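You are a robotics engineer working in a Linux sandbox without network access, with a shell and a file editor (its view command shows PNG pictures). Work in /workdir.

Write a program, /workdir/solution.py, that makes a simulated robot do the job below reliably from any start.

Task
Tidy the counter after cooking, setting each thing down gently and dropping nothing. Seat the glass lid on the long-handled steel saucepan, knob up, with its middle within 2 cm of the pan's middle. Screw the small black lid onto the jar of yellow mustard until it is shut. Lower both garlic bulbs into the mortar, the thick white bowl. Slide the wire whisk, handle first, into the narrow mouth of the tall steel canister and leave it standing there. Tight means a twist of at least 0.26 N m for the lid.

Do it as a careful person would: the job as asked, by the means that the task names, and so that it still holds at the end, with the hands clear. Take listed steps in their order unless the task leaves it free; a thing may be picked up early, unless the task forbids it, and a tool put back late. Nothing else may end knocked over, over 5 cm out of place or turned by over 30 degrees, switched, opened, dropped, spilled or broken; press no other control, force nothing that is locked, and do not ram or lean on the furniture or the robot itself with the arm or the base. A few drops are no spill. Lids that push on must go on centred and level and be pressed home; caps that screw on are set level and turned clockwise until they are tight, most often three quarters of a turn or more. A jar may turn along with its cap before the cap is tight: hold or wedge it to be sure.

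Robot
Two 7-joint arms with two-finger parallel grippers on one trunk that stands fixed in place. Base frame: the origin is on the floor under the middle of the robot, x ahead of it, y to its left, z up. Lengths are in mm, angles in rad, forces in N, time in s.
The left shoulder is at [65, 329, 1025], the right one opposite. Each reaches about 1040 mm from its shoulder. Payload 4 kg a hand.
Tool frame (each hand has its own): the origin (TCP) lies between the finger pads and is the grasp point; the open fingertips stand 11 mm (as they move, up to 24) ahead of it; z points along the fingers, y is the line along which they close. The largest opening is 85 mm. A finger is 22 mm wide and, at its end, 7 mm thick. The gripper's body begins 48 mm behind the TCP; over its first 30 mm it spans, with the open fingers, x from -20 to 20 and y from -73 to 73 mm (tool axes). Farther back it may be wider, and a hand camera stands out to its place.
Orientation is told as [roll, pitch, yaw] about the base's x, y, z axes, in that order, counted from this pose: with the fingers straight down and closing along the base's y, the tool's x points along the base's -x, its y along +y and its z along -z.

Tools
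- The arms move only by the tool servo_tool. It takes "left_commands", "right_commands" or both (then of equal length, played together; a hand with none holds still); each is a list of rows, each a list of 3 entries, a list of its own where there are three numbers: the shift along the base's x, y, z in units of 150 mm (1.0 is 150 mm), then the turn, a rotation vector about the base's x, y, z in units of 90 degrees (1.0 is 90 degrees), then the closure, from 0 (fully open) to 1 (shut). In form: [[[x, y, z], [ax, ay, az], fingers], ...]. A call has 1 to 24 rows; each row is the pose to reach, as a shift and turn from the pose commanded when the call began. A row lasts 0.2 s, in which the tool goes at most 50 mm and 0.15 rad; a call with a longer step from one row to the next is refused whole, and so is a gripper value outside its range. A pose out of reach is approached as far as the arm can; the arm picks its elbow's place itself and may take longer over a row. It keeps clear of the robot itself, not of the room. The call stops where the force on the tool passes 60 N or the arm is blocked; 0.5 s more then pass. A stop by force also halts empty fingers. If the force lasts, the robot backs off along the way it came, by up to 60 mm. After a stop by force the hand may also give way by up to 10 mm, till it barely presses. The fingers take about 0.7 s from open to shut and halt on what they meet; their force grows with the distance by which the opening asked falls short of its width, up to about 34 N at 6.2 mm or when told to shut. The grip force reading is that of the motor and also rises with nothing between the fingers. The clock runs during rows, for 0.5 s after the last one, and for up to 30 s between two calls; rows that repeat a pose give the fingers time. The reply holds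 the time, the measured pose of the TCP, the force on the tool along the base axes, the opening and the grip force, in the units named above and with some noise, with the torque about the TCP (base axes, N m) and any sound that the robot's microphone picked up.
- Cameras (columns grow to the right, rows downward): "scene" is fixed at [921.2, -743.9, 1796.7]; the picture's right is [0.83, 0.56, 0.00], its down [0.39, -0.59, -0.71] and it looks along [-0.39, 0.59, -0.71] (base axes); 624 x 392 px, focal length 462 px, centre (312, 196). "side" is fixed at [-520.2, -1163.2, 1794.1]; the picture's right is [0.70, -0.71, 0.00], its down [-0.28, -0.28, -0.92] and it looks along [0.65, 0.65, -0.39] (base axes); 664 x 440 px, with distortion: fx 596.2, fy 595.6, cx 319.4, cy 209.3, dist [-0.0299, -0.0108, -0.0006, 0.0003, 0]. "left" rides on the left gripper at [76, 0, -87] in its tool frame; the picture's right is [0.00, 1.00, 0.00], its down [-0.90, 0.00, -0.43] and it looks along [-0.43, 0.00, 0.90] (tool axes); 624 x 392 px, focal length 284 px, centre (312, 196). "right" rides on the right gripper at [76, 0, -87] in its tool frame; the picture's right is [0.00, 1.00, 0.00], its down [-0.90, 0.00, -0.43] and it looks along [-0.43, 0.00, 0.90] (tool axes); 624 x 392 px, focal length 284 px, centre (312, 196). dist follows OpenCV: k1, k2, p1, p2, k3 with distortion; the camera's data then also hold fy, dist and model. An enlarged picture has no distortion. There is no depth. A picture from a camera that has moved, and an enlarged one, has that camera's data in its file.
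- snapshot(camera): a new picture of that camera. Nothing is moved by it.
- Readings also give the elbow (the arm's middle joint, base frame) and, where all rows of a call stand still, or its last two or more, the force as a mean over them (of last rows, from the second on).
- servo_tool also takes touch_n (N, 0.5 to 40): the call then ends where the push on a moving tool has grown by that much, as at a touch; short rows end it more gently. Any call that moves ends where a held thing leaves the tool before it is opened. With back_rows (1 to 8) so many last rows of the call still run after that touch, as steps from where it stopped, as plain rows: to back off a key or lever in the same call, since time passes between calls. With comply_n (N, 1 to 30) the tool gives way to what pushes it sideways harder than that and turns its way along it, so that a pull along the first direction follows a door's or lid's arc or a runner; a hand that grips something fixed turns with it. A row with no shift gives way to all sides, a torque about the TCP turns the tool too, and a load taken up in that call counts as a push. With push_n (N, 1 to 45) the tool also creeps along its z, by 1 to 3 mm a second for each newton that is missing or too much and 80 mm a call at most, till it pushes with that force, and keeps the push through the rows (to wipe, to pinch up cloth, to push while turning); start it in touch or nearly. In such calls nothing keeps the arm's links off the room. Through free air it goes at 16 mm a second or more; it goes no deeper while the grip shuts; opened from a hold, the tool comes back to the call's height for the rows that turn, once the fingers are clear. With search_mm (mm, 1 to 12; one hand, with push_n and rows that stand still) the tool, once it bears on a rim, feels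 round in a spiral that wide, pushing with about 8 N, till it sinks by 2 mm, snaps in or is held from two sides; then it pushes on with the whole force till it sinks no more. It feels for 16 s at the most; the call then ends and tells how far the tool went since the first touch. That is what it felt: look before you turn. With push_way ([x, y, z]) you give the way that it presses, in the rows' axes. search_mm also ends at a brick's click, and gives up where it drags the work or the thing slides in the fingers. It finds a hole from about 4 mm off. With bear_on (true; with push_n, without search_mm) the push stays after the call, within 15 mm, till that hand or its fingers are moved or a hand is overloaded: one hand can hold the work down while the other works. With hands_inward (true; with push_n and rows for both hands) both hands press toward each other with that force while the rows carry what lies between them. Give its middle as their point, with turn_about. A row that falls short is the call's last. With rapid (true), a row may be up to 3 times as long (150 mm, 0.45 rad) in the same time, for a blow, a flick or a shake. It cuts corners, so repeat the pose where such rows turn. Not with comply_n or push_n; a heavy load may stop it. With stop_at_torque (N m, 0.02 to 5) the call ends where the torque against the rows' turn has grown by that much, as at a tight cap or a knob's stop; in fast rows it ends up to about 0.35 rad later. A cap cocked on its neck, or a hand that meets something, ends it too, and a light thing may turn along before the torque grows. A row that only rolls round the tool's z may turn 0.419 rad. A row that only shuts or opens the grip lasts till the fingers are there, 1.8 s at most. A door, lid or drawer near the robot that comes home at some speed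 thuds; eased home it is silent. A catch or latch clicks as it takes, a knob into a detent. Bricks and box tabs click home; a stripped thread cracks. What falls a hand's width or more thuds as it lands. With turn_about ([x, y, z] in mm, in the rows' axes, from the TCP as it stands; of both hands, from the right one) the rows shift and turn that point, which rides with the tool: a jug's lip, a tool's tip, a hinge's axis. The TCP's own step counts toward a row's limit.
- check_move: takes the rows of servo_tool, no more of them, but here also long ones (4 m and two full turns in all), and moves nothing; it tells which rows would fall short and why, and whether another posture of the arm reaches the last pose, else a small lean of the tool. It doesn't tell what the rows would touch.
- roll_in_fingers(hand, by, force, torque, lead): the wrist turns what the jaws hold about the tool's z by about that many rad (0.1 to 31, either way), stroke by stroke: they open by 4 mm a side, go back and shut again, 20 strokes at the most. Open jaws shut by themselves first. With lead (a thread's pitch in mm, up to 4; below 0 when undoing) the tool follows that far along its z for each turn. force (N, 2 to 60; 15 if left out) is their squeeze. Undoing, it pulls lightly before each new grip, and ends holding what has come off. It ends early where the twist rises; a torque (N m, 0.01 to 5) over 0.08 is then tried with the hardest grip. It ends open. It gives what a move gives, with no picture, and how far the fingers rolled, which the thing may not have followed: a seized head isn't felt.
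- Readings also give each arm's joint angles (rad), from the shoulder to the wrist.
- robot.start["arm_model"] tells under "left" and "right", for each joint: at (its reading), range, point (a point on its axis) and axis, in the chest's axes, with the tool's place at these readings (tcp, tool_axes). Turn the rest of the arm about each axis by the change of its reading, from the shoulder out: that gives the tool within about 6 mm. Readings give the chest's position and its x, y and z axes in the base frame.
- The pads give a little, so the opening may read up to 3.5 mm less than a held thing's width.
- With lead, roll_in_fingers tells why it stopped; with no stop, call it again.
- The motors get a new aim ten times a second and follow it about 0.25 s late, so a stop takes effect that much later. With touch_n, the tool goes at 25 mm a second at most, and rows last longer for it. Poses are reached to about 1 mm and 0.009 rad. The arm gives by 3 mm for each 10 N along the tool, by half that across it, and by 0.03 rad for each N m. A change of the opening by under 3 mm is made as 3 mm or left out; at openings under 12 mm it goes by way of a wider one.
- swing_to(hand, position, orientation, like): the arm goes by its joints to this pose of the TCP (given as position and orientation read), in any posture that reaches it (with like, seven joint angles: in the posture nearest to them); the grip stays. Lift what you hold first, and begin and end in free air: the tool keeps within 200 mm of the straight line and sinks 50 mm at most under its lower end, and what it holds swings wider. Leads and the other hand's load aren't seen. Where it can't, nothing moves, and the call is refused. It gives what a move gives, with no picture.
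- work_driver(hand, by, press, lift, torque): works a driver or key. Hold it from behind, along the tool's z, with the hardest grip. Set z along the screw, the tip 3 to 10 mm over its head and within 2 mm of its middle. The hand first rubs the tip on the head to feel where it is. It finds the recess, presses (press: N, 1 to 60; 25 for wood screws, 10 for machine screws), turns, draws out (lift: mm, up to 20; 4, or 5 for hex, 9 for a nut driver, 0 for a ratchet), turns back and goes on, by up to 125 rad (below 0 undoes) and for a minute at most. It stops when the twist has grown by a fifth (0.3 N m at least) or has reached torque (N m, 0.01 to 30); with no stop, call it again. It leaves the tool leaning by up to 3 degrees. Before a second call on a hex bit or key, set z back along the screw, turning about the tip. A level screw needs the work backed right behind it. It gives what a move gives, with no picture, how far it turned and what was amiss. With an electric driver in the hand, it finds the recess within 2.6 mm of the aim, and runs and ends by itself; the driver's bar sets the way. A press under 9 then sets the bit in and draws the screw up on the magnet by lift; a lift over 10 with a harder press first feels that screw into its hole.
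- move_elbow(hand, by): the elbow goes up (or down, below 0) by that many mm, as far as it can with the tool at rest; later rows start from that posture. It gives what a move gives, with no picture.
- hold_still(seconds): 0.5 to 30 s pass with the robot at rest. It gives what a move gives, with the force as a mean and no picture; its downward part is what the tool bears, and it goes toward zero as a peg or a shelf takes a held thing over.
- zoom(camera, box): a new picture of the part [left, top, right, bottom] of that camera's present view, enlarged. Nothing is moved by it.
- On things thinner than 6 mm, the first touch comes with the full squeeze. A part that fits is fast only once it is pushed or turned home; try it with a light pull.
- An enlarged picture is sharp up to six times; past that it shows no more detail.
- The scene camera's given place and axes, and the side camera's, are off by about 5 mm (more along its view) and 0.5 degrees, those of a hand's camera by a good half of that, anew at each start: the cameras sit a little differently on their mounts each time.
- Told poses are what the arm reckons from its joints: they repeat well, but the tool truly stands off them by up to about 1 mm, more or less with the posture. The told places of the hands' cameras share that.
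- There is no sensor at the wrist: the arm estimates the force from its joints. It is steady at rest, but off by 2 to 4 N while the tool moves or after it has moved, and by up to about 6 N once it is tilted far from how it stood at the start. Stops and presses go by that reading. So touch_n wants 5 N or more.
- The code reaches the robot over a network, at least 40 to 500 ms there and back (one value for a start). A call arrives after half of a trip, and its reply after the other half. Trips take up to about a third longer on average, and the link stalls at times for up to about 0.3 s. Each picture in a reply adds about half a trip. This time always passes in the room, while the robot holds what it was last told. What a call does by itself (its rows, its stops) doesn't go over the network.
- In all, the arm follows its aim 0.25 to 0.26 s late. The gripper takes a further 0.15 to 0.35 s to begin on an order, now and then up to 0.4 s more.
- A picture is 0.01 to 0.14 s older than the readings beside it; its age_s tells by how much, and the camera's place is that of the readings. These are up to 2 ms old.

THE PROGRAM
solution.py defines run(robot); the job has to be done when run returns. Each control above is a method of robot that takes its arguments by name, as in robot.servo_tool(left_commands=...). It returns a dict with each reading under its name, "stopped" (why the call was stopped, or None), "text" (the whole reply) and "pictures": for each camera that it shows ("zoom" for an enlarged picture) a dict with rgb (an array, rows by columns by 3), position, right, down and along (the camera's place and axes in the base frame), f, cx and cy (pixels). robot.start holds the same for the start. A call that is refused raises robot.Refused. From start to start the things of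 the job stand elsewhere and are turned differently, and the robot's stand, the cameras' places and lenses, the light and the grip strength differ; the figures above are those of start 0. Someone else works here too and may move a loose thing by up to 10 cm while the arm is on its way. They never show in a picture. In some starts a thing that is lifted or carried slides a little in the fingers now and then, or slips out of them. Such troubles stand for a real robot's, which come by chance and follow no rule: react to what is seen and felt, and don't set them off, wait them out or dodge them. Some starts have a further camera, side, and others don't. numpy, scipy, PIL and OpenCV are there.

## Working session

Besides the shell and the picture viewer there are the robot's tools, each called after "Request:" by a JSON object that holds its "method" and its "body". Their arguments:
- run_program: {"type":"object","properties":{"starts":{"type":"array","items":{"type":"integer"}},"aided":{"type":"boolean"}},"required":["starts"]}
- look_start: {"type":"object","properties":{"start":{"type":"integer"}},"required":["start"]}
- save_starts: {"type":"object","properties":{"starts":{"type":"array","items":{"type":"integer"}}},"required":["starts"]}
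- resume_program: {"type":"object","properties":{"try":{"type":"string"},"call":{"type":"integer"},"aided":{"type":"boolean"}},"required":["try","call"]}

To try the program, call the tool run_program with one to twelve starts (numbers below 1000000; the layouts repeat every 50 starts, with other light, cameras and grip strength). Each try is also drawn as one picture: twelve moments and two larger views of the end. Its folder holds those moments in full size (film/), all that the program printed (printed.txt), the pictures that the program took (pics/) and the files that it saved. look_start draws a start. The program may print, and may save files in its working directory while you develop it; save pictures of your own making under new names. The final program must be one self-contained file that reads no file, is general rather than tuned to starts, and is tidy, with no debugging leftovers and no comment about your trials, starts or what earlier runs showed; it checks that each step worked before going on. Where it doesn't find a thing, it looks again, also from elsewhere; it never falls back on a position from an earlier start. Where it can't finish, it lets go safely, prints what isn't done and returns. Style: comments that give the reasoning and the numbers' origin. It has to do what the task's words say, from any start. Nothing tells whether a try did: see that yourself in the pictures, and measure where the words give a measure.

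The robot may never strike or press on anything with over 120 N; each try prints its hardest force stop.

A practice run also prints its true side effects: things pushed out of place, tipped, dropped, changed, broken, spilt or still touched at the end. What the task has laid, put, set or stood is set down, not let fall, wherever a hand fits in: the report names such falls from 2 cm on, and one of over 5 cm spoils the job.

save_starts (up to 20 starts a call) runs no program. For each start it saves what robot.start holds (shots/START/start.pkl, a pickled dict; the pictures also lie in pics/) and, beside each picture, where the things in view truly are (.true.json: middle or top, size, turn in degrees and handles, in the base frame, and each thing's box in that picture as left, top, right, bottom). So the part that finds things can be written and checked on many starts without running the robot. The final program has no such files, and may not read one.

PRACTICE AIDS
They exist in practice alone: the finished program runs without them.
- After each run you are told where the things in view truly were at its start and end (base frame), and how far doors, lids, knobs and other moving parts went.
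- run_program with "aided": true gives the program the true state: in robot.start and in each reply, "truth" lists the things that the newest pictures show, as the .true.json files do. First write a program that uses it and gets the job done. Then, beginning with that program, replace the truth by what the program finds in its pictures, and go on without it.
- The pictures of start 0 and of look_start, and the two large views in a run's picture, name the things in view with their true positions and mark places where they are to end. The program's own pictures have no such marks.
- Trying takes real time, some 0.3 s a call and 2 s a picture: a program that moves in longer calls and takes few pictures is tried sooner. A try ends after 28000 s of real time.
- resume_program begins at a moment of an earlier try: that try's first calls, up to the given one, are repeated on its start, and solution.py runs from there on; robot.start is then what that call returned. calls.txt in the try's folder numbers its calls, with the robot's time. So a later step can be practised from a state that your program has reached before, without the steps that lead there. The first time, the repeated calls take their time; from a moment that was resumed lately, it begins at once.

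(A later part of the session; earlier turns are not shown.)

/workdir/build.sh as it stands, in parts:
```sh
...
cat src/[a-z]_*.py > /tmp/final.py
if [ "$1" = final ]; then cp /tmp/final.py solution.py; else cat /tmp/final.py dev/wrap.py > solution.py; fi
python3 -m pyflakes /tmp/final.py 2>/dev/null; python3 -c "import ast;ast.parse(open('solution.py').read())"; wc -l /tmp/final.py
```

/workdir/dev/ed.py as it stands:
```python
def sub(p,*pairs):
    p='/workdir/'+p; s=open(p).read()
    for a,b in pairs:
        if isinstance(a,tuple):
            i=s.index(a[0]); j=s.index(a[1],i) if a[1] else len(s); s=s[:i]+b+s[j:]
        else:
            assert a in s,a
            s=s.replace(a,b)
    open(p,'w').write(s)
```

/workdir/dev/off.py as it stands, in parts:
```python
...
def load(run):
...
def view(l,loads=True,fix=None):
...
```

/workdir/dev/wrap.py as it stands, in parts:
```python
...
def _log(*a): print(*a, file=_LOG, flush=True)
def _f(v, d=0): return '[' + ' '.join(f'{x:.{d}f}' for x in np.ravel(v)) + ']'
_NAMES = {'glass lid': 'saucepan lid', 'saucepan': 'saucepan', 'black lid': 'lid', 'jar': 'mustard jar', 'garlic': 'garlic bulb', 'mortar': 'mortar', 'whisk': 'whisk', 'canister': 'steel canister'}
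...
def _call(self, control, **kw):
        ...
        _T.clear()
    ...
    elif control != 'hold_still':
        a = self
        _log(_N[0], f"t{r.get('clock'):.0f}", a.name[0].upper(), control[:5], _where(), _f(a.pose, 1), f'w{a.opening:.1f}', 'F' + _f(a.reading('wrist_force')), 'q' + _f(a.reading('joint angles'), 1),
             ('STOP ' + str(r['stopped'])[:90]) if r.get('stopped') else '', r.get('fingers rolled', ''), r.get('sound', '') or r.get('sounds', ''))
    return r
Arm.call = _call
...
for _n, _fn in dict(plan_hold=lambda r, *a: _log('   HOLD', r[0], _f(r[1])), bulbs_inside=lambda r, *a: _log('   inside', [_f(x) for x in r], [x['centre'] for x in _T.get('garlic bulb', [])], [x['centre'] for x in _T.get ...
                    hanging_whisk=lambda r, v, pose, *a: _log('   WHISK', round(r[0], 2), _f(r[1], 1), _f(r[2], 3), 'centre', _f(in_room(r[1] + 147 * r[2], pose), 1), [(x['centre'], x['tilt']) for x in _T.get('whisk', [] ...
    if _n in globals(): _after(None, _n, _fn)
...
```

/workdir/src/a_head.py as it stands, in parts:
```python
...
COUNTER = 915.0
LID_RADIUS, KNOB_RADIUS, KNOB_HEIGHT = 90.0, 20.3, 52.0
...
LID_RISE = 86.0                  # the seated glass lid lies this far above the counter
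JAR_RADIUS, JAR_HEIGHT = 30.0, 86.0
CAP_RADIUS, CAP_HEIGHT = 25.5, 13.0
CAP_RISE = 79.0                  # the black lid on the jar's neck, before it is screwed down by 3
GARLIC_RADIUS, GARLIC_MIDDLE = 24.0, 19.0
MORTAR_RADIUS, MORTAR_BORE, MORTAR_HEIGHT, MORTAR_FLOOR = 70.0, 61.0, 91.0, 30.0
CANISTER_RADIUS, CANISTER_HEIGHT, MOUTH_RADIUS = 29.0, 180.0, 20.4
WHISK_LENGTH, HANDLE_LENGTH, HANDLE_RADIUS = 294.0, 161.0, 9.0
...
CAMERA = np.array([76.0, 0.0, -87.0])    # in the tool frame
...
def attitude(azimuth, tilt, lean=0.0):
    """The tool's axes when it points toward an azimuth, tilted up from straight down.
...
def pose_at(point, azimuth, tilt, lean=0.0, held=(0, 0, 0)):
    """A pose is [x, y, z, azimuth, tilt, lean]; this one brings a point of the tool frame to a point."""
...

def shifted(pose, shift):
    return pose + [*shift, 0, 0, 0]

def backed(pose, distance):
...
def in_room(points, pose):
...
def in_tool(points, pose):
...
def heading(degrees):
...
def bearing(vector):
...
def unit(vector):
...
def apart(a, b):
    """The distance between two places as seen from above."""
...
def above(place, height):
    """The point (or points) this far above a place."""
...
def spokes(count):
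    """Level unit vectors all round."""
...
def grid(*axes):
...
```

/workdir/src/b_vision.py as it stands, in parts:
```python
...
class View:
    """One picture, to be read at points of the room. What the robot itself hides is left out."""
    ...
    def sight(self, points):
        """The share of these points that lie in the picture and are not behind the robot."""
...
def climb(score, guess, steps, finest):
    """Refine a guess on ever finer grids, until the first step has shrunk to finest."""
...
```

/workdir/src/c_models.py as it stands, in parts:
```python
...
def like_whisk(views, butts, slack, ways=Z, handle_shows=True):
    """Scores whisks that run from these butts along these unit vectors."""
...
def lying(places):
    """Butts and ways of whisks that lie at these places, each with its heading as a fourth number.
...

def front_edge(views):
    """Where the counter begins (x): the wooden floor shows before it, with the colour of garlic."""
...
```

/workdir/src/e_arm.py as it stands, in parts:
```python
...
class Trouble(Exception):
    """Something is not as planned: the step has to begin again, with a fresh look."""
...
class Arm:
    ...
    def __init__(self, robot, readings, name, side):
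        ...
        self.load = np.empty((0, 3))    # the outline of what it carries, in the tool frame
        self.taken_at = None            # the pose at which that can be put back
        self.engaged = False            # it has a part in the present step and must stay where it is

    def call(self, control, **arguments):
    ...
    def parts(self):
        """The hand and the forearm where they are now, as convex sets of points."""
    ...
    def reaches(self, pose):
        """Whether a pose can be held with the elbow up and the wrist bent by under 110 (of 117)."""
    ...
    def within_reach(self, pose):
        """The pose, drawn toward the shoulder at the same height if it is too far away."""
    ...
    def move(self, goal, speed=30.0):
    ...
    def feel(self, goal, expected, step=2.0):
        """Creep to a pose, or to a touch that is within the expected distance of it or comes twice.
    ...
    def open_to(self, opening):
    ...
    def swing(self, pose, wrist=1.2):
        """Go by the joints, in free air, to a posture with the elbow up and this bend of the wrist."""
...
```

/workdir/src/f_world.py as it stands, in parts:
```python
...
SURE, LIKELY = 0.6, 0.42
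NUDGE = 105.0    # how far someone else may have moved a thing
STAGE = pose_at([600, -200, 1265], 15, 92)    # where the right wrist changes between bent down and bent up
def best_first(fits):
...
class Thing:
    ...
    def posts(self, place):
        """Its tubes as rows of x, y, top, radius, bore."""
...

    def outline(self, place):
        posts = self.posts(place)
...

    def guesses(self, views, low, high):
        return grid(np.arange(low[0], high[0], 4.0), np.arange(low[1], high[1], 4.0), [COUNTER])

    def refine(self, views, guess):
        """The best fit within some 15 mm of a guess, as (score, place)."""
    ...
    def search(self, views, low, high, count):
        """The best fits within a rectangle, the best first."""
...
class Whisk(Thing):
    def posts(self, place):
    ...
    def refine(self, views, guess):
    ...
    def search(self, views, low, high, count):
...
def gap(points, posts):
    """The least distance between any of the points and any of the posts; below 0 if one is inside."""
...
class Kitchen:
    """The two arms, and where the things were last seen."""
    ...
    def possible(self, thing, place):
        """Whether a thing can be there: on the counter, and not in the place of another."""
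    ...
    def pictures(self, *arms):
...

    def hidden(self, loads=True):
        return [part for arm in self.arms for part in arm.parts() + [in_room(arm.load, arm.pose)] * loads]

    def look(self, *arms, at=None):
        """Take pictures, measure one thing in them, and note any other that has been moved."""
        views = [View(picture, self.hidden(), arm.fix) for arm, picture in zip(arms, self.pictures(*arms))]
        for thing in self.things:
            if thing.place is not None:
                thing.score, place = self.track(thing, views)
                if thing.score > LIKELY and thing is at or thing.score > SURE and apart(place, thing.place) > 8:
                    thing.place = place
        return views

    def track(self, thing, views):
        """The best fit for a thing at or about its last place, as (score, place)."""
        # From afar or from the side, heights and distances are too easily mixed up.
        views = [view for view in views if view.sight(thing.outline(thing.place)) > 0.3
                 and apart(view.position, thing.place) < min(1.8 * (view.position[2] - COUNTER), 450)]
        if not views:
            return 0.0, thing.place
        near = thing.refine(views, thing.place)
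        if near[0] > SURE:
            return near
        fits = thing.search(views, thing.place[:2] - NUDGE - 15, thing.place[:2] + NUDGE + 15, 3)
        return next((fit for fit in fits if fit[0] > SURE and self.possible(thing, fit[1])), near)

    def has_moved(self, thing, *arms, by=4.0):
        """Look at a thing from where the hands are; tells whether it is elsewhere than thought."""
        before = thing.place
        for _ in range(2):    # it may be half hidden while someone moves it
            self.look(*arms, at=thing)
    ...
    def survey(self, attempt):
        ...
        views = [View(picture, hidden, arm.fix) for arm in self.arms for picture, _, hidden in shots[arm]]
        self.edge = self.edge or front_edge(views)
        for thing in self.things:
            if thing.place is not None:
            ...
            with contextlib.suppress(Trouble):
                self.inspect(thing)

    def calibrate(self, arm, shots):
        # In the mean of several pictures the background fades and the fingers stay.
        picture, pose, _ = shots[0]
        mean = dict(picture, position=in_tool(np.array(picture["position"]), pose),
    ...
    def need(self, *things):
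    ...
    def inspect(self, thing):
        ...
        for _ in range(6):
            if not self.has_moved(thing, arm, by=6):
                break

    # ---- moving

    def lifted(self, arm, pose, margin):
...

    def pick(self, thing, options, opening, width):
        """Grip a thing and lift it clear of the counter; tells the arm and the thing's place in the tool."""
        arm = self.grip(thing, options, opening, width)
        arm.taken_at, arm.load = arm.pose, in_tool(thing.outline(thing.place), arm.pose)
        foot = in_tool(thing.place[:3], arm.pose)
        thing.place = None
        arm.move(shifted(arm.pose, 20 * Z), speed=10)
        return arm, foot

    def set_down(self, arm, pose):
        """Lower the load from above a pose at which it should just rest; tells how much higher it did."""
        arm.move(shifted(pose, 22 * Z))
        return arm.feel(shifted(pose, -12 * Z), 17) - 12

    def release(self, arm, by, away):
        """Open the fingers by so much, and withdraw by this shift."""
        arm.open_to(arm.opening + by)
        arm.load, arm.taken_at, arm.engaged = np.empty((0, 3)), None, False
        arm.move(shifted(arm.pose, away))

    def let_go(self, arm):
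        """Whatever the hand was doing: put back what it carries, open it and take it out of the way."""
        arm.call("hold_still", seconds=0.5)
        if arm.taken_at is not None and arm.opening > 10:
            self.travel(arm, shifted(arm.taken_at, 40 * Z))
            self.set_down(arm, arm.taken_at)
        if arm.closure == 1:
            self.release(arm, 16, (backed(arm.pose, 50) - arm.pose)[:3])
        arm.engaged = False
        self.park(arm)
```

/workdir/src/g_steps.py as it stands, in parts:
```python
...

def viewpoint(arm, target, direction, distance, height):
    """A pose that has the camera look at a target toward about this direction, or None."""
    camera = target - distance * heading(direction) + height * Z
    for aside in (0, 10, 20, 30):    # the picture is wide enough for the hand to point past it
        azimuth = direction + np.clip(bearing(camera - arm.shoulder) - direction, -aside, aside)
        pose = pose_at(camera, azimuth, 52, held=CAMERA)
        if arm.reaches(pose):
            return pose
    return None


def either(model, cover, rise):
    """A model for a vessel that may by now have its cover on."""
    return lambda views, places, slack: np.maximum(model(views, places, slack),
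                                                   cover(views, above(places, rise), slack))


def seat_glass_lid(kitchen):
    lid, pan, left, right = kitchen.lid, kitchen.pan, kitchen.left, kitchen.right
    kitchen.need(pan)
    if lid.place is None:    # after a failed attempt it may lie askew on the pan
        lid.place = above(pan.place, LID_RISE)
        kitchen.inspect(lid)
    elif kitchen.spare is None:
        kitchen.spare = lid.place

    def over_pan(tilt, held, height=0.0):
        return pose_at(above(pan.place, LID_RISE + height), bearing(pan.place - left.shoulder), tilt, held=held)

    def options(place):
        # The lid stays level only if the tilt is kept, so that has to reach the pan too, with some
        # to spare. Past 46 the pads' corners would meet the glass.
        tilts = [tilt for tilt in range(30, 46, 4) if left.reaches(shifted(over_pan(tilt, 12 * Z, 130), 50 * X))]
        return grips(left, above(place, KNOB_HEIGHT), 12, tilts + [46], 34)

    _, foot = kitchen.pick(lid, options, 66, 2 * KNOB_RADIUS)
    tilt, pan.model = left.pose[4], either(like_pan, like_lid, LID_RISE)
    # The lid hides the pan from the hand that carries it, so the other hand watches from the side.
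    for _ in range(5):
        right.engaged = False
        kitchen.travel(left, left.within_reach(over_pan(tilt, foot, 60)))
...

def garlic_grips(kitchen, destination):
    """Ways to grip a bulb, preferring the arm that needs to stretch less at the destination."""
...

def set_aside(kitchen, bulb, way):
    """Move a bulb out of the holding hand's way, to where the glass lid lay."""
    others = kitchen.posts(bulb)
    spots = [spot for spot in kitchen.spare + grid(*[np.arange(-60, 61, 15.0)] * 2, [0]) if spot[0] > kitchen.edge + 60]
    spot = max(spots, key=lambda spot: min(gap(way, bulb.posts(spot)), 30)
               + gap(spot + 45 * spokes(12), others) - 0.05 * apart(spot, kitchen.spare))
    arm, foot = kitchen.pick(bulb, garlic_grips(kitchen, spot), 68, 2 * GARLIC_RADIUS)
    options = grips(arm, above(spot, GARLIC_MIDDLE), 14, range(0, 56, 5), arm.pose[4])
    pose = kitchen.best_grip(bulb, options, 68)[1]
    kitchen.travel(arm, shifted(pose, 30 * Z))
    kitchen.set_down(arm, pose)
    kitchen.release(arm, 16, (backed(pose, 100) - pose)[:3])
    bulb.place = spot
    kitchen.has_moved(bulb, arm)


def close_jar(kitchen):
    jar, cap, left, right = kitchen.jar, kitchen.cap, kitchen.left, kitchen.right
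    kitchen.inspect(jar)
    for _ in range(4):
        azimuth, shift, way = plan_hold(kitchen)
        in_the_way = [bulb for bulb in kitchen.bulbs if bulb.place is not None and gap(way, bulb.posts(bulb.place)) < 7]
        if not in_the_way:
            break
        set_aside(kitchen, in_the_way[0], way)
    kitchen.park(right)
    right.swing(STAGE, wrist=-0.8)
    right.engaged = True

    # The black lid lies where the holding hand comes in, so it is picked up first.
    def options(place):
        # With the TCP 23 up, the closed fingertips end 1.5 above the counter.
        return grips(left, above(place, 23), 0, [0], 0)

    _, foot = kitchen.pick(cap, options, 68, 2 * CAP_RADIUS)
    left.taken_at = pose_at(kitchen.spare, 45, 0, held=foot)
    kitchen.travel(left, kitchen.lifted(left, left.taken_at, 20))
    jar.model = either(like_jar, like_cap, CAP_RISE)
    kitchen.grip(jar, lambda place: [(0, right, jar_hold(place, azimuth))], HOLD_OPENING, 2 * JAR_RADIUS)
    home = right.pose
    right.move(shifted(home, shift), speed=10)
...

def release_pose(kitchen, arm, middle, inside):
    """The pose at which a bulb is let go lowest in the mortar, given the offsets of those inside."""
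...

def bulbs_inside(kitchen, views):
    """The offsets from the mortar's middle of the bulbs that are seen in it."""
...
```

```bash
cd /workdir; python3 - <<'E'
exec(open('dev/ed.py').read())
sub('src/a_head.py',('''def shifted(pose''','''def plumb(point, azimuth, held):
    """The pose that stands a held thing upright on a point; held is its foot and axis in the tool frame."""
    foot, axis = held
    return pose_at(point, azimuth, *np.degrees([np.arctan2(axis[0], -axis[2]), -np.arcsin(axis[1])]), held=foot)


def shifted(pose'''))
sub('src/c_models.py',('''def front_edge(views)''','''def hanging(model, views, pose, held):
    """How a thing hangs in the fingers now, as (score, (foot, axis)), given how it hung before."""
    foot, axis = held

    def slid(rows):
        # It can swing about the pads' middles, rock across them, and slide along them both ways.
        turns = Rotation.from_rotvec(rows[:, :2] @ [Y, unit(np.cross(Y, axis))], degrees=True)
        return 10 * Z + turns.apply(foot - 10 * Z) + rows[:, 2:] @ [X, Z], turns.apply(axis)

    def score(rows, step):
        feet, axes = slid(rows)
        upright = [view.upright(in_room(feet, pose), axes @ attitude(*pose[3:]).T) for view in views]
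        # Where the pictures cannot tell, the smaller slide is the likelier.
        return model(upright, np.zeros_like(feet), max(3 * step, 1.5)) - 0.003 * np.linalg.norm(rows, axis=1)

    coarse = grid(np.arange(-30, 30.1, 1.5), np.arange(-15, 15.1, 1.5), *[np.arange(-15, 15.1, 5)] * 2)
    scores = np.concatenate([score(part, 1.5) for part in np.array_split(coarse, 10)])
    best, value = climb(score, coarse[np.argmax(scores)], [1, 1, 2.5, 2.5], 0.1)
    return value, tuple(part[0] for part in slid(best[None]))


def front_edge(views)'''))
sub('src/e_arm.py',('''        self.taken_at = None            # the pose at which that can be put back
''','''        self.held = None                # the foot and the axis of that, likewise
        self.taken_at = None            # the pose at which it can be put back
'''))
sub('src/f_world.py',
('''    def outline(self, place):''','''    def stance(self, place):
        """Its foot and its axis."""
        return place, Z

    def outline(self, place):'''),
('''    def guesses(self, views, low, high):
        return whisk_guesses''','''    def stance(self, place):
        return lying(place)

    def guesses(self, views, low, high):
        return whisk_guesses'''),
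(('    def hidden(self','    def has_moved'),'''    def hidden(self, loads=True):
        return [part for arm in self.arms for part in arm.parts() + [in_room(arm.load, arm.pose)] * loads]

    def views(self, *arms, loads=True):
        return [View(picture, self.hidden(loads), arm.fix) for arm, picture in zip(arms, self.pictures(*arms))]

    def look(self, *arms, at=None):
        """Take pictures, measure one thing in them, and note any other that has been moved."""
        views = self.views(*arms)
        for thing in self.things:
            if thing.place is not None:
                thing.score, place = self.track(thing, views, thing is at)
                if thing.score > LIKELY and thing is at or thing.score > SURE and apart(place, thing.place) > 8:
                    thing.place = place
        return views

    def track(self, thing, views, thorough):
        """The best fit for a thing at or about its last place, as (score, place)."""
        # From afar or from the side, heights and distances are too easily mixed up.
        views = [view for view in views if view.sight(thing.outline(thing.place)) > 0.3
                 and apart(view.position, thing.place) < min(1.8 * (view.position[2] - COUNTER), 450)]
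        if not views:
            return 0.0, thing.place
        near = thing.refine(views, thing.place)
        if near[0] > SURE and not thorough:
            return near
        fits = thing.search(views, thing.place[:2] - NUDGE - 15, thing.place[:2] + NUDGE + 15, 3)
        return next((fit for fit in fits if fit[0] > max(SURE, near[0] + 0.1) and self.possible(thing, fit[1])), near)

'''),
('''    def has_moved(self, thing, *arms, by=4.0):''','''    def has_moved(self, thing, *arms, by=7.0):'''),
('''        self.edge = self.edge or front_edge(views)
''','''        self.edge = self.edge or front_edge(views)
'''),
('''                self.inspect(thing)

    def calibrate''','''                self.inspect(thing)
        if self.spare is None:
            self.spare = self.lid.place

    def calibrate'''),
('''            if not self.has_moved(thing, arm, by=6):
                break

''','''            if not self.has_moved(thing, arm):
                break
        return arm

    def weigh_up(self, arm, model, views):
        """Measure how a hand's load hangs, for it may have slid in the fingers."""
        score, held = hanging(model, views, arm.pose, arm.held)
        if score < 0.3:
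            raise Trouble(f"the {arm.name} hand's load does not hang as it should")
        arm.held = held

'''),
(('    def pick(self',None),'''    def pick(self, thing, options, opening, width):
        """Grip a thing and lift it clear of the counter; tells with which arm."""
        arm = self.grip(thing, options, opening, width)
        foot, axis = thing.stance(thing.place)
        pose = arm.taken_at = arm.pose
        # The closing fingers have pushed it into their middle.
        arm.held = in_tool(foot, pose) * [1, 0, 1], axis @ attitude(*pose[3:])
        arm.load, thing.place = in_tool(thing.outline(thing.place), pose), None
        arm.move(shifted(pose, 20 * Z), speed=10)
        return arm

    def set_down(self, arm, pose):
        """Lower the load from above a pose at which it should just rest; tells how much higher it did."""
        arm.move(shifted(pose, 22 * Z))
        return arm.feel(shifted(pose, -12 * Z), 17) - 12

    def release(self, arm, by, away):
        """Open the fingers by so much, and withdraw by this shift."""
        arm.open_to(arm.opening + by)
        arm.load, arm.taken_at, arm.engaged = np.empty((0, 3)), None, False
        arm.move(shifted(arm.pose, away))

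    def let_go(self, arm):
        """Whatever the hand was doing: put back what it carries, open it and take it out of the way."""
        arm.call("hold_still", seconds=0.5)
        if arm.taken_at is not None and arm.opening > 10:
            with contextlib.suppress(Trouble):    # this first frees it from whatever it may touch
                arm.move(shifted(arm.pose, 15 * Z))
            with contextlib.suppress(Trouble):
                self.travel(arm, shifted(arm.taken_at, 40 * Z))
            with contextlib.suppress(Trouble):
                arm.feel(shifted(arm.pose, (arm.taken_at[2] - 12 - arm.pose[2]) * Z), 17)
        with contextlib.suppress(Trouble):
            if arm.closure == 1:
                self.release(arm, 16, (backed(arm.pose, 50) - arm.pose)[:3])
        arm.load, arm.taken_at, arm.engaged = np.empty((0, 3)), None, False
        with contextlib.suppress(Trouble):
            self.park(arm)
'''))
sub('src/g_steps.py',
(('def viewpoint','def garlic_grips'),'''def viewpoint(arm, target, direction, distance, height):
    """A pose that has the camera look at a target toward about this direction."""
    camera = target - distance * heading(direction) + height * Z
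    # The picture is wide enough for the hand to point past the target.
    poses = [pose_at(camera, direction + np.clip(bearing(camera - arm.shoulder) - direction, -aside, aside), 52,
                     held=CAMERA) for aside in (0, 10, 20, 30)]
    return next((pose for pose in poses if arm.reaches(pose)), arm.within_reach(poses[-1]))


def covered(cover, rise):
    """The model for a vessel that has its cover on."""
    return lambda views, places, slack: cover(views, above(places, rise), slack)


def either(*models):
    return lambda *arguments: np.max([model(*arguments) for model in models], 0)


def seat_glass_lid(kitchen):
    lid, pan, left, right = kitchen.lid, kitchen.pan, kitchen.left, kitchen.right
    kitchen.need(pan)
    if lid.place is None:    # a failed attempt may have left it on the pan
        lid.place = above(pan.place, LID_RISE)
        kitchen.inspect(lid)

    def over_pan(height, held):
        return plumb(above(pan.place, LID_RISE + height), bearing(pan.place - left.shoulder), held)

    def options(place):
        # The lid stays level only if the tilt is kept, so that has to reach the pan too, with some
        # to spare. Past 46 the pads' corners would meet the glass.
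        tilts = [tilt for tilt in range(30, 46, 4)
                 if left.reaches(shifted(over_pan(130, (12 * Z, Z @ attitude(0, tilt))), 50 * X))]
        return grips(left, above(place, KNOB_HEIGHT), 12, tilts + [46], 34)

    kitchen.pick(lid, options, 66, 2 * KNOB_RADIUS)
    # The lid hides the pan from the hand that carries it, so the other hand watches from the side.
    for _ in range(5):
        right.engaged = False
        kitchen.travel(left, left.within_reach(over_pan(60, left.held)))
        kitchen.travel(right, viewpoint(right, pan.place, 60, 260, 380))
        right.engaged = True
        if not kitchen.has_moved(pan, right):
            break
    else:
        raise Trouble("the saucepan does not stay in its place")
    pan.model = either(like_pan, covered(like_lid, LID_RISE))
    kitchen.weigh_up(left, like_band, kitchen.views(left, right, loads=False))
    if not -10 < kitchen.set_down(left, over_pan(0, left.held)) < 18:
        raise Trouble("the glass lid did not come to rest on the saucepan")
    kitchen.release(left, 25, (backed(left.pose, 100) - left.pose)[:3])
    score, place = lid.refine(kitchen.views(left), above(pan.place, LID_RISE))
    right.engaged = False
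    if score < SURE or apart(place, pan.place) > 10:    # half of what the task allows
        raise Trouble("the glass lid is not seated")
    kitchen.things.remove(lid)
    pan.model = covered(like_lid, LID_RISE)
    pan.shape += [(radius, LID_RISE + height, bore) for radius, height, bore in lid.shape]


'''),
(('def set_aside','def release_pose'),'''def set_aside(kitchen, bulb, way):
    """Move a bulb out of the holding hand's way, to where the glass lid lay."""
    others = kitchen.posts(bulb)

    def merit(spot):    # the fingers need 55 round the bulb's middle
        room = (np.hypot(*(others[:, :2] - spot[:2]).T) - others[:, 3]).min()
        return min(gap(way, bulb.posts(spot)), 30) + 2 * min(room, 55) - 0.05 * apart(spot, kitchen.spare)

    spot = max((spot for spot in kitchen.spare + grid(*[np.arange(-60, 61, 15.0)] * 2, [0])
                if spot[0] > kitchen.edge + 60 and apart(spot, kitchen.spare) < 70), key=merit)
    arm = kitchen.pick(bulb, garlic_grips(kitchen, spot), 68, 2 * GARLIC_RADIUS)
    pose = kitchen.best_grip(bulb, grips(arm, above(spot, GARLIC_MIDDLE), 14, [arm.pose[4]], 30), 68)[1]
    kitchen.travel(arm, shifted(pose, 40 * Z))
    kitchen.set_down(arm, pose)
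    kitchen.release(arm, 16, (backed(pose, 100) - pose)[:3])
    bulb.place = spot
    kitchen.has_moved(bulb, arm)


def close_jar(kitchen):
    jar, cap, left, right = kitchen.jar, kitchen.cap, kitchen.left, kitchen.right
    if kitchen.spare is None:
        raise Trouble("no bare place on the counter is known")
    jar.model = either(like_jar, covered(like_cap, CAP_RISE))
    views = kitchen.views(kitchen.inspect(jar))
    is_on = cap.place is None and cap.refine(views, above(jar.place, CAP_RISE))[0] > SURE
    if not is_on:
        kitchen.need(cap)
    for _ in range(4):
        azimuth, shift, way = plan_hold(kitchen)
        in_the_way = [bulb for bulb in kitchen.bulbs if bulb.place is not None and gap(way, bulb.posts(bulb.place)) < 7]
        if not in_the_way:
            break
        set_aside(kitchen, in_the_way[0], way)
    planned = jar.place
    kitchen.park(right)
    right.swing(STAGE, wrist=-0.8)
    right.engaged = True
    # The black lid lies where the holding hand comes in, so it is picked up first. With the TCP
    # 23 up, the closed fingertips end 1.5 above the counter.
    if not is_on:
        kitchen.pick(cap, lambda place: grips(left, above(place, 23), 0, [0], 0), 68, 2 * CAP_RADIUS)
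    waiting = kitchen.lifted(left, pose_at(kitchen.spare, 45, 0), 20)
    kitchen.travel(left, waiting)
    left.engaged = True

    def options(place):
        if apart(place, planned) > 12:
            raise Trouble("the jar has been moved")
        return [(0, right, jar_hold(place, azimuth))]

    kitchen.grip(jar, options, HOLD_OPENING, 2 * JAR_RADIUS)
    home, jar.place = right.pose, jar.place + shift
    try:
        right.move(shifted(home, shift), speed=10)
        kitchen.has_moved(jar, right)
        high = left.within_reach(pose_at(above(jar.place, CAP_RISE + 110), azimuth + STROKE, 0))
        waiting[2] = high[2]
        left.move(waiting)
        left.move(high)
        if is_on:
            left.open_to(68)
        else:
            seat_cap(kitchen, azimuth)
        screw_on(kitchen, azimuth)
    finally:    # whatever came of it, the jar goes back to its place
        with contextlib.suppress(Trouble):
            left.move(left.within_reach(shifted(left.pose, (COUNTER + CAP_RISE + 110 - left.pose[2]) * Z)))
            left.move(np.array([*waiting[:2], left.pose[2], *waiting[3:]]))
        right.move(home, speed=10)
        jar.place = None if jar.place is None else jar.place - shift
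        kitchen.release(right, 20, (backed(home, 80) - home)[:3])
    left.engaged = False
    kitchen.things.remove(cap)


def seat_cap(kitchen, azimuth):
    """Put the black lid over the jar's neck and let go of it there."""
    jar, left, right = kitchen.jar, kitchen.left, kitchen.right

    def over_jar(offset):
        return plumb(above(jar.place, CAP_RISE) + offset, azimuth + STROKE, left.held)

    left.move(over_jar(25 * Z))
    kitchen.weigh_up(left, like_cap, kitchen.views(left, right, loads=False))
    # It drops over the lip only within 1.5 of the middle, and else stands on it, 7 higher.
    for offset in np.concatenate([[0 * Z], 2.2 * spokes(6), 4.4 * spokes(12)]):
        left.move(over_jar(offset + 13 * Z))
        if left.feel(over_jar(offset - 8 * Z), 16) < 8 + 3.5:
            break
        left.move(over_jar(offset + 13 * Z))
    else:
        raise Trouble("the black lid does not go over the jar's neck")
    jar.place = np.array([*in_room(left.held[0], left.pose)[:2], COUNTER])    # as this arm reckons it
    kitchen.release(left, 14, 0 * Z)
    left.engaged = True


def screw_on(kitchen, azimuth):
    """Turn the black lid, which sits on the neck, until it is tight."""
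    jar, left, right = kitchen.jar, kitchen.left, kitchen.right

    def twist(radians):
        # A stroke must begin at one end of the range in which the hands stay apart. The thread's
        # pitch is 4; 0.42 N m leaves the 0.26 asked for even with the estimate off by a third.
        way = np.sign(radians)
        left.move(pose_at(above(jar.place, CAP_RISE + 23), azimuth + way * STROKE, 0))
        return left.call("roll_in_fingers", hand=left.name, by=radians, force=30, torque=0.42, lead=4 * way)

    for _ in range(3):
        reply = twist(9.0)
        left.open_to(75)
        kitchen.views(right)
        left.move(left.within_reach(shifted(left.pose, 45 * Z)))
        views = kitchen.views(right)
        scores = [kitchen.cap.refine(views, above(jar.place, CAP_RISE - depth))[0] for depth in (-3, 0, 1.5, 3, 4.5)]
        print("SCREW", reply["fingers rolled"], reply["stopped"], np.round(scores, 2))
        if max(scores) < SURE:
            raise Trouble("the black lid is not on the jar")
        if reply["stopped"] and "twist" in reply["stopped"]:
            return
    raise Trouble("the black lid does not get tight")


'''),
(('def bulbs_inside',None),'''def bulbs_inside(kitchen):
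    """Look into the mortar; tells the offsets from its middle of the bulbs that lie in it."""
    views = kitchen.views(kitchen.inspect(kitchen.mortar))
    floor, found = above(kitchen.mortar.place, MORTAR_FLOOR), []
    for score, place in best_first(kitchen.bulbs[0].refine(views, floor + 22 * spoke) for spoke in spokes(8)):
        if score > 0.3 and apart(place, floor) < 42 and all(apart(place - floor, other) > 30 for other in found):
            found.append(place - floor)
    return found


def lower_bulb(kitchen, bulb, inside):
    mortar, middle = kitchen.mortar, 14 * Z
    arm = kitchen.pick(bulb, garlic_grips(kitchen, mortar.place), 68, 2 * GARLIC_RADIUS)
    for _ in range(5):
        pose = release_pose(kitchen, arm, middle, inside)
        # From just before the rim, the camera sees past the bulb in the hand into the mortar.
        before = pose_at(above(mortar.place, 135) - 85 * heading(pose[3]), *pose[3:], held=middle)
        kitchen.travel(arm, kitchen.lifted(arm, before, 15))
        if not kitchen.has_moved(mortar, arm, by=8) and not kitchen.has_moved(mortar, arm, by=3):
            break
    else:
        raise Trouble("the mortar does not stay in its place")
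    pose = release_pose(kitchen, arm, middle, inside)
    arm.move(arm.within_reach(kitchen.lifted(arm, shifted(pose, 40 * Z), 40)))
    arm.move(shifted(pose, 35 * Z), speed=15)
    arm.feel(shifted(pose, -4 * Z), 10)
    kitchen.release(arm, 8, 50 * Z)


def stow_garlic(kitchen):
    while len(inside := bulbs_inside(kitchen)) < 2:
        bulb = max(kitchen.bulbs, key=lambda bulb: bulb.place is not None)
        lower_bulb(kitchen, bulb, inside)
    kitchen.things = [thing for thing in kitchen.things if thing not in kitchen.bulbs]


WIRE_GRIP = 212.0    # from the butt: the wires are 36 wide there and stay out of the canister


def whisk_stands(kitchen):
    """Whether the whisk's wires stand out of the canister's mouth, at any lean that it allows."""
    canister, left = kitchen.canister, kitchen.left
    kitchen.travel(left, viewpoint(left, canister.place, -60, 260, 470))
    views = kitchen.views(left)

    def score(rows, slack):
        butts = above(canister.place, 3) + rows[:, :2] @ [X, Y]
        mouths = above(canister.place, CANISTER_HEIGHT) + rows[:, 2:] @ [X, Y]
        return like_whisk(views, butts, max(slack, 2), unit(mouths - butts), handle_shows=False)

    coarse = grid(*[np.arange(-16, 17, 4.0)] * 4)
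    value = climb(score, coarse[np.argmax(score(coarse, 4))], [2] * 4, 1)[1]
    print("STANDS", round(value, 2))
    return value > SURE


def insert_whisk(kitchen):
    whisk, canister, left, right = kitchen.whisk, kitchen.canister, kitchen.left, kitchen.right

    def options(place):
        butt, way = lying(place)
        point = np.array([*(butt + WIRE_GRIP * way)[:2], COUNTER + 21])
        return [(0.12 * abs(tilt - 10) + 0.3 * abs(lean), right, pose_at(point, place[3], tilt, lean, held=10 * Z))
                for tilt in range(-30, 46, 5) for lean in (-16, -8, 0, 8, 16)]

    def upright(height):
        """The pose that has the whisk plumb, with its butt this high over the canister's foot."""
        return plumb(above(canister.place, height), azimuth, right.held)

    kitchen.pick(whisk, options, 62, 36)
    for _ in range(5):
        # The canister is too near the shoulder to be faced squarely: the hand comes from its right.
        for azimuth in range(20, 80, 5):
            if np.linalg.norm(backed(upright(0), right.HAND)[:3] - right.shoulder) > 440:
                break
        left.engaged, hover = False, upright(CANISTER_HEIGHT + 30)
        kitchen.travel(right, hover)
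        # Its own camera sees only the wires; the other one sees the handle, from two sides.
        views = kitchen.views(right, loads=False)
        for direction in (-35, -80):
            kitchen.travel(left, viewpoint(left, canister.place, direction, 240, 450))
            views += kitchen.views(left, loads=False)
        kitchen.weigh_up(right, like_whisk, views)
        load, right.load = right.load, right.load[:0]    # the thin handle hides little of the mouth
        moved = kitchen.has_moved(canister, left)
        right.load = load
        if not moved and np.linalg.norm((upright(CANISTER_HEIGHT + 30) - hover)[:3]) < 25:
            break
    else:
        raise Trouble("the whisk does not come to hang over the canister")
    left.engaged = True
    right.move(upright(CANISTER_HEIGHT + 20))
    if right.feel(upright(CANISTER_HEIGHT - 30), 0, step=3):
        raise Trouble("the whisk missed the mouth")
    kitchen.views(left)
    right.move(upright(30), speed=12)
    right.feel(upright(-12), 24)
    kitchen.release(right, 85, (backed(right.pose, 80) - right.pose)[:3])
    left.engaged, right.engaged = False, True


def sheathe_whisk(kitchen):
    kitchen.need(kitchen.canister)
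    if kitchen.whisk.place is not None:
        insert_whisk(kitchen)
    shape, kitchen.canister.shape = kitchen.canister.shape, kitchen.canister.shape + [(70, WHISK_LENGTH + 10, 0)]
    if not whisk_stands(kitchen):
        kitchen.canister.shape = shape
        raise Trouble("the whisk is not seen in the canister")
    kitchen.right.engaged = False


TRIES = 3
STEPS = ((seat_glass_lid, "the glass lid is not on the saucepan"),
         (close_jar, "the mustard jar is not shut"),
         (stow_garlic, "the garlic is not all in the mortar"),
         (sheathe_whisk, "the whisk does not stand in the canister"))


def run(robot):
    kitchen, surveys, undone = Kitchen(robot), 0, []
    for arm in kitchen.arms:    # the starting posture is close to a joint's limit
        arm.swing(arm.home)
    fresh = False
    for step, failure in STEPS:
        for _ in range(TRIES):
            try:
                if not fresh:
                    kitchen.survey(surveys)
                    surveys, fresh = surveys + 1, True
                step(kitchen)
                break
            except Trouble as trouble:
                print(f"Trying again: {trouble}.")
                fresh = False
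                for arm in kitchen.arms:
                    kitchen.let_go(arm)
        else:
            undone.append(failure)
    for arm in kitchen.arms:
        kitchen.let_go(arm)
    print("Not done: " + "; ".join(undone) + "." if undone else "All done.")
'''))
sub('dev/wrap.py',
('''        a = self
''','''        a = self
        t = r.get('truth'); t = (t['things'] if isinstance(t, dict) else t) or []
        held = [(_f(in_tool(np.array(x['centre']), a.pose)), x['tilt']) for x in t if len(a.load) and x['name'] in _NAMES.values() and np.linalg.norm(np.array(x['centre']) - a.pose[:3]) < 90 and x['name'] not in ('mustard jar', 'mortar', 'saucepan')]
'''),
("r.get('fingers rolled', ''),","r.get('fingers rolled', ''), *held[:1],"),
(("                    hanging_whisk=",").items():"),"""                    hanging=lambda r, m, v, pose, h: _log('   HANG', m.__name__, round(r[0], 2), _f(h[0], 1), _f(h[1], 3), '->', _f(r[1][0], 1), _f(r[1][1], 3), 'tilt', round(np.degrees(np.arccos((attitude(*pose[3:]) @ r[1][1])[2])), 1), 'centre', _f(in_room(r[1][0] + {'like_whisk': 147, 'like_cap': 6.5, 'like_band': 29}[m.__name__] * r[1][1], pose), 1), [(x['centre'], x['tilt']) for x in _T.get({'like_whisk': 'whisk', 'like_cap': 'lid', 'like_band': 'saucepan lid'}[m.__name__], [])])"""))
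E
./build.sh
```

```text
1402 /tmp/final.py
```

Request:
{"method": "run_program", "body": {"starts": [0,1,4,9], "aided": true}}

```text
start 0: the program ran to its end; ended at 592 s after 293 calls; force stops 0; side effects: none; picture: runs/017_start0/film.png
truly, at the start (base frame, mm): saucepan lid middle [590.0, 260.0, 944.0], turned -90.0 degrees; saucepan middle [770.0, 253.0, 964.0], turned 90.0 degrees; mustard jar middle [650.0, 90.0, 958.0], turned -90.0 degrees; garlic bulb middle [612.0, -89.0, 937.0], turned 70.0 degrees; mortar middle [860.0, -37.0, 960.0], turned 80.0 degrees; garlic bulb middle [735.0, -89.0, 937.0], turned -164.0 degrees; whisk middle [698.0, -173.0, 932.0], turned 101.0 degrees; steel canister middle [620.0, -462.0, 1005.0], turned -55.0 degrees; lid middle [550.0, 60.0, 921.0], turned -90.0 degrees; toaster cancel button middle [725.0, -330.0, 953.0], slid to -0.0 (shut 0.0, open 2.0); toaster browning dial middle [722.0, -390.0, 953.0], turned to 100.0 degrees (shut 0.0, open 250.0); sponge middle [650.0, -570.0, 931.0]
truly, at the end (base frame, mm): saucepan lid middle [769.0, 171.0, 1030.0], turned -95.0 degrees; saucepan middle [770.0, 253.0, 964.0], turned 90.0 degrees; mustard jar middle [650.0, 90.0, 958.0], turned -90.0 degrees; garlic bulb middle [848.0, -48.0, 972.0], turned 43.0 degrees; mortar middle [860.0, -37.0, 960.0], turned 80.0 degrees; garlic bulb middle [892.0, -33.0, 967.0], turned -169.0 degrees; whisk middle [623.0, -466.0, 1066.0], turned -163.0 degrees; steel canister middle [620.0, -462.0, 1005.0], turned -55.0 degrees; toaster browning dial middle [722.0, -390.0, 953.0], turned to 100.0 degrees (shut 0.0, open 250.0); sponge middle [650.0, -570.0, 931.0]
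truly, parts that move: toaster cancel button slides from 0 (shut) to 2 (open) mm: -0 at the start, -0 to -0 on the way, -0 at the end; toaster browning dial turns from 0 (shut) to 250 (open) degrees: 100 at the start, 100 to 100 on the way, 100 at the end; toaster lever slides from 0 (shut) to 76 (open) mm: -0 at the start, -0 to -0 on the way, -0 at the end; top counter drawer slides from 0 (shut) to 495 (open) mm: 0 at the start, 0 to 0 on the way, 0 at the end; second counter drawer slides from 0 (shut) to 495 (open) mm: 0 at the start, 0 to 0 on the way, 0 at the end
SCREW 4.555 the twist at the wrist rose to the torque asked for [0.34 0.54 0.63 0.8  0.81]
Trying again: there is no room to grip the whisk.
STANDS 0.52
Trying again: the whisk is not seen in the canister.
STANDS 0.57
Trying again: the whisk is not seen in the canister.
Not done: the whisk does not stand in the canister.

start 1: the program ran to its end; ended at 665 s after 347 calls; force stops 0; side effects: garlic bulb was let fall 2 cm into its place; garlic bulb was let fall 2 cm into its place; picture: runs/017_start1/film.png
truly, at the start (base frame, mm): saucepan lid middle [640.0, 310.0, 944.0], turned -90.0 degrees; saucepan middle [820.0, 303.0, 964.0], turned 90.0 degrees; mustard jar middle [700.0, 140.0, 958.0], turned -90.0 degrees; garlic bulb middle [616.0, 22.0, 937.0], turned -66.0 degrees; mortar middle [920.0, 27.0, 960.0], turned 15.0 degrees; garlic bulb middle [732.0, -50.0, 937.0], turned -77.0 degrees; whisk middle [748.0, -123.0, 932.0], turned 101.0 degrees; steel canister middle [651.0, -390.0, 1005.0], turned -106.0 degrees; lid middle [600.0, 110.0, 921.0], turned -90.0 degrees; sponge middle [700.0, -520.0, 931.0]
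truly, at the end (base frame, mm): saucepan lid middle [821.0, 220.0, 1031.0], turned -94.0 degrees; saucepan middle [820.0, 303.0, 964.0], turned 90.0 degrees; mustard jar middle [702.0, 142.0, 958.0], turned -86.0 degrees; garlic bulb middle [889.0, 50.0, 963.0], turned 175.0 degrees; mortar middle [920.0, 27.0, 960.0], turned 15.0 degrees; garlic bulb middle [953.0, 20.0, 968.0], turned -63.0 degrees; whisk middle [748.0, -123.0, 932.0], turned 101.0 degrees; steel canister middle [651.0, -390.0, 1005.0], turned -106.0 degrees
truly, parts that move: toaster cancel button slides from 0 (shut) to 2 (open) mm: -0 at the start, -0 to -0 on the way, -0 at the end; toaster browning dial turns from 0 (shut) to 250 (open) degrees: 100 at the start, 100 to 100 on the way, 100 at the end; toaster lever slides from 0 (shut) to 76 (open) mm: -0 at the start, -0 to -0 on the way, -0 at the end; top counter drawer slides from 0 (shut) to 495 (open) mm: 0 at the start, 0 to 0 on the way, 0 at the end; second counter drawer slides from 0 (shut) to 495 (open) mm: 0 at the start, 0 to 0 on the way, 0 at the end
Trying again: the left hand did not get there: out of reach.
SCREW 4.59 the twist at the wrist rose to the torque asked for [0.41 0.54 0.7  0.83 0.81]
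Trying again: there is no room to grip the whisk.
Trying again: there is no room to grip the whisk.
Trying again: there is no room to grip the whisk.
Not done: the whisk does not stand in the canister.

start 4: the program ran to its end; ended at 891 s after 429 calls; force stops 0; side effects: none; picture: runs/017_start4/film.png
truly, at the start (base frame, mm): saucepan lid middle [590.0, 360.0, 944.0], turned -90.0 degrees; saucepan middle [770.0, 353.0, 964.0], turned 90.0 degrees; mustard jar middle [667.0, 58.0, 958.0], turned 100.0 degrees; garlic bulb middle [592.0, 7.0, 937.0], turned -173.0 degrees; mortar middle [846.0, 54.0, 960.0], turned 160.0 degrees; garlic bulb middle [524.0, 58.0, 937.0], turned 177.0 degrees; whisk middle [698.0, -73.0, 932.0], turned 101.0 degrees; steel canister middle [605.0, -299.0, 1005.0], turned -101.0 degrees; lid middle [550.0, 160.0, 921.0], turned -90.0 degrees; sponge middle [650.0, -470.0, 931.0]; toaster browning dial middle [722.0, -290.0, 953.0], turned to 100.0 degrees (shut 0.0, open 250.0); toaster cancel button middle [725.0, -230.0, 953.0], slid to -0.0 (shut 0.0, open 2.0)
truly, at the end (base frame, mm): saucepan lid middle [771.0, 271.0, 1030.0], turned -98.0 degrees; saucepan middle [770.0, 353.0, 964.0], turned 90.0 degrees; mustard jar middle [667.0, 58.0, 958.0], turned 100.0 degrees; garlic bulb middle [872.0, 45.0, 967.0], turned 165.0 degrees; mortar middle [846.0, 54.0, 960.0], turned 160.0 degrees; garlic bulb middle [826.0, 56.0, 971.0], turned -125.0 degrees; whisk middle [698.0, -74.0, 932.0], turned 101.0 degrees; steel canister middle [605.0, -299.0, 1005.0], turned -101.0 degrees; sponge middle [650.0, -470.0, 931.0]
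truly, parts that move: toaster browning dial turns from 0 (shut) to 250 (open) degrees: 100 at the start, 100 to 100 on the way, 100 at the end; toaster cancel button slides from 0 (shut) to 2 (open) mm: -0 at the start, -0 to -0 on the way, -0 at the end; toaster lever slides from 0 (shut) to 76 (open) mm: -0 at the start, -0 to -0 on the way, -0 at the end; top counter drawer slides from 0 (shut) to 495 (open) mm: 0 at the start, 0 to 0 on the way, 0 at the end; second counter drawer slides from 0 (shut) to 495 (open) mm: 0 at the start, 0 to 0 on the way, 0 at the end
Trying again: the jar has been moved.
SCREW 4.485 the twist at the wrist rose to the torque asked for [0.36 0.49 0.69 0.82 0.84]
Trying again: the left hand did not get there: stopped in row 6 (left hand): the held thing left the tool; the commanded pose is now the measured one.
Trying again: there is no room to grip the whisk.
Trying again: there is no room to grip the whisk.
Trying again: the whisk missed the mouth.
Not done: the whisk does not stand in the canister.

start 9: the program ran to its end; ended at 537 s after 255 calls; force stops 0; side effects: none; picture: runs/017_start9/film.png
truly, at the start (base frame, mm): saucepan lid middle [540.0, 360.0, 944.0], turned -90.0 degrees; saucepan middle [720.0, 353.0, 964.0], turned 90.0 degrees; mustard jar middle [628.0, 2.0, 958.0], turned 152.0 degrees; garlic bulb middle [638.0, 94.0, 937.0], turned 162.0 degrees; mortar middle [816.0, 82.0, 960.0], turned -90.0 degrees; garlic bulb middle [628.0, -159.0, 937.0], turned -51.0 degrees; whisk middle [648.0, -73.0, 932.0], turned 101.0 degrees; steel canister middle [515.0, -320.0, 1005.0], turned -29.0 degrees; lid middle [500.0, 160.0, 921.0], turned -90.0 degrees; sponge middle [600.0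, -470.0, 931.0]; toaster browning dial middle [672.0, -290.0, 953.0], turned to 100.0 degrees (shut 0.0, open 250.0); toaster cancel button middle [675.0, -230.0, 953.0], slid to -0.0 (shut 0.0, open 2.0); toaster lever middle [781.0, -260.0, 1041.0], slid to -0.0 (shut 0.0, open 76.0)
truly, at the end (base frame, mm): saucepan lid middle [720.0, 269.0, 1031.0], turned -99.0 degrees; saucepan middle [720.0, 353.0, 964.0], turned 90.0 degrees; mustard jar middle [628.0, 2.0, 958.0], turned 152.0 degrees; garlic bulb middle [803.0, 88.0, 967.0], turned 173.0 degrees; mortar middle [816.0, 82.0, 960.0], turned -90.0 degrees; garlic bulb middle [848.0, 74.0, 967.0], turned -25.0 degrees; whisk middle [627.0, -40.0, 932.0], turned -62.0 degrees; steel canister middle [515.0, -320.0, 1005.0], turned -29.0 degrees; sponge middle [600.0, -470.0, 931.0]; toaster browning dial middle [672.0, -290.0, 953.0], turned to 100.0 degrees (shut 0.0, open 250.0)
truly, parts that move: toaster browning dial turns from 0 (shut) to 250 (open) degrees: 100 at the start, 100 to 100 on the way, 100 at the end; toaster cancel button slides from 0 (shut) to 2 (open) mm: -0 at the start, -0 to -0 on the way, -0 at the end; toaster lever slides from 0 (shut) to 76 (open) mm: -0 at the start, -0 to -0 on the way, -0 at the end; top counter drawer slides from 0 (shut) to 495 (open) mm: 0 at the start, 0 to 0 on the way, 0 at the end; second counter drawer slides from 0 (shut) to 495 (open) mm: 0 at the start, 0 to 0 on the way, 0 at the end
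SCREW 4.503 the twist at the wrist rose to the torque asked for [0.29 0.44 0.5  0.65 0.77]
Trying again: the right hand did not get there: stopped in row 8 (right hand): the held thing left the tool; the commanded pose is now the measured one.
Trying again: there is no room to grip the whisk.
Trying again: there is no room to grip the whisk.
Not done: the whisk does not stand in the canister.
```

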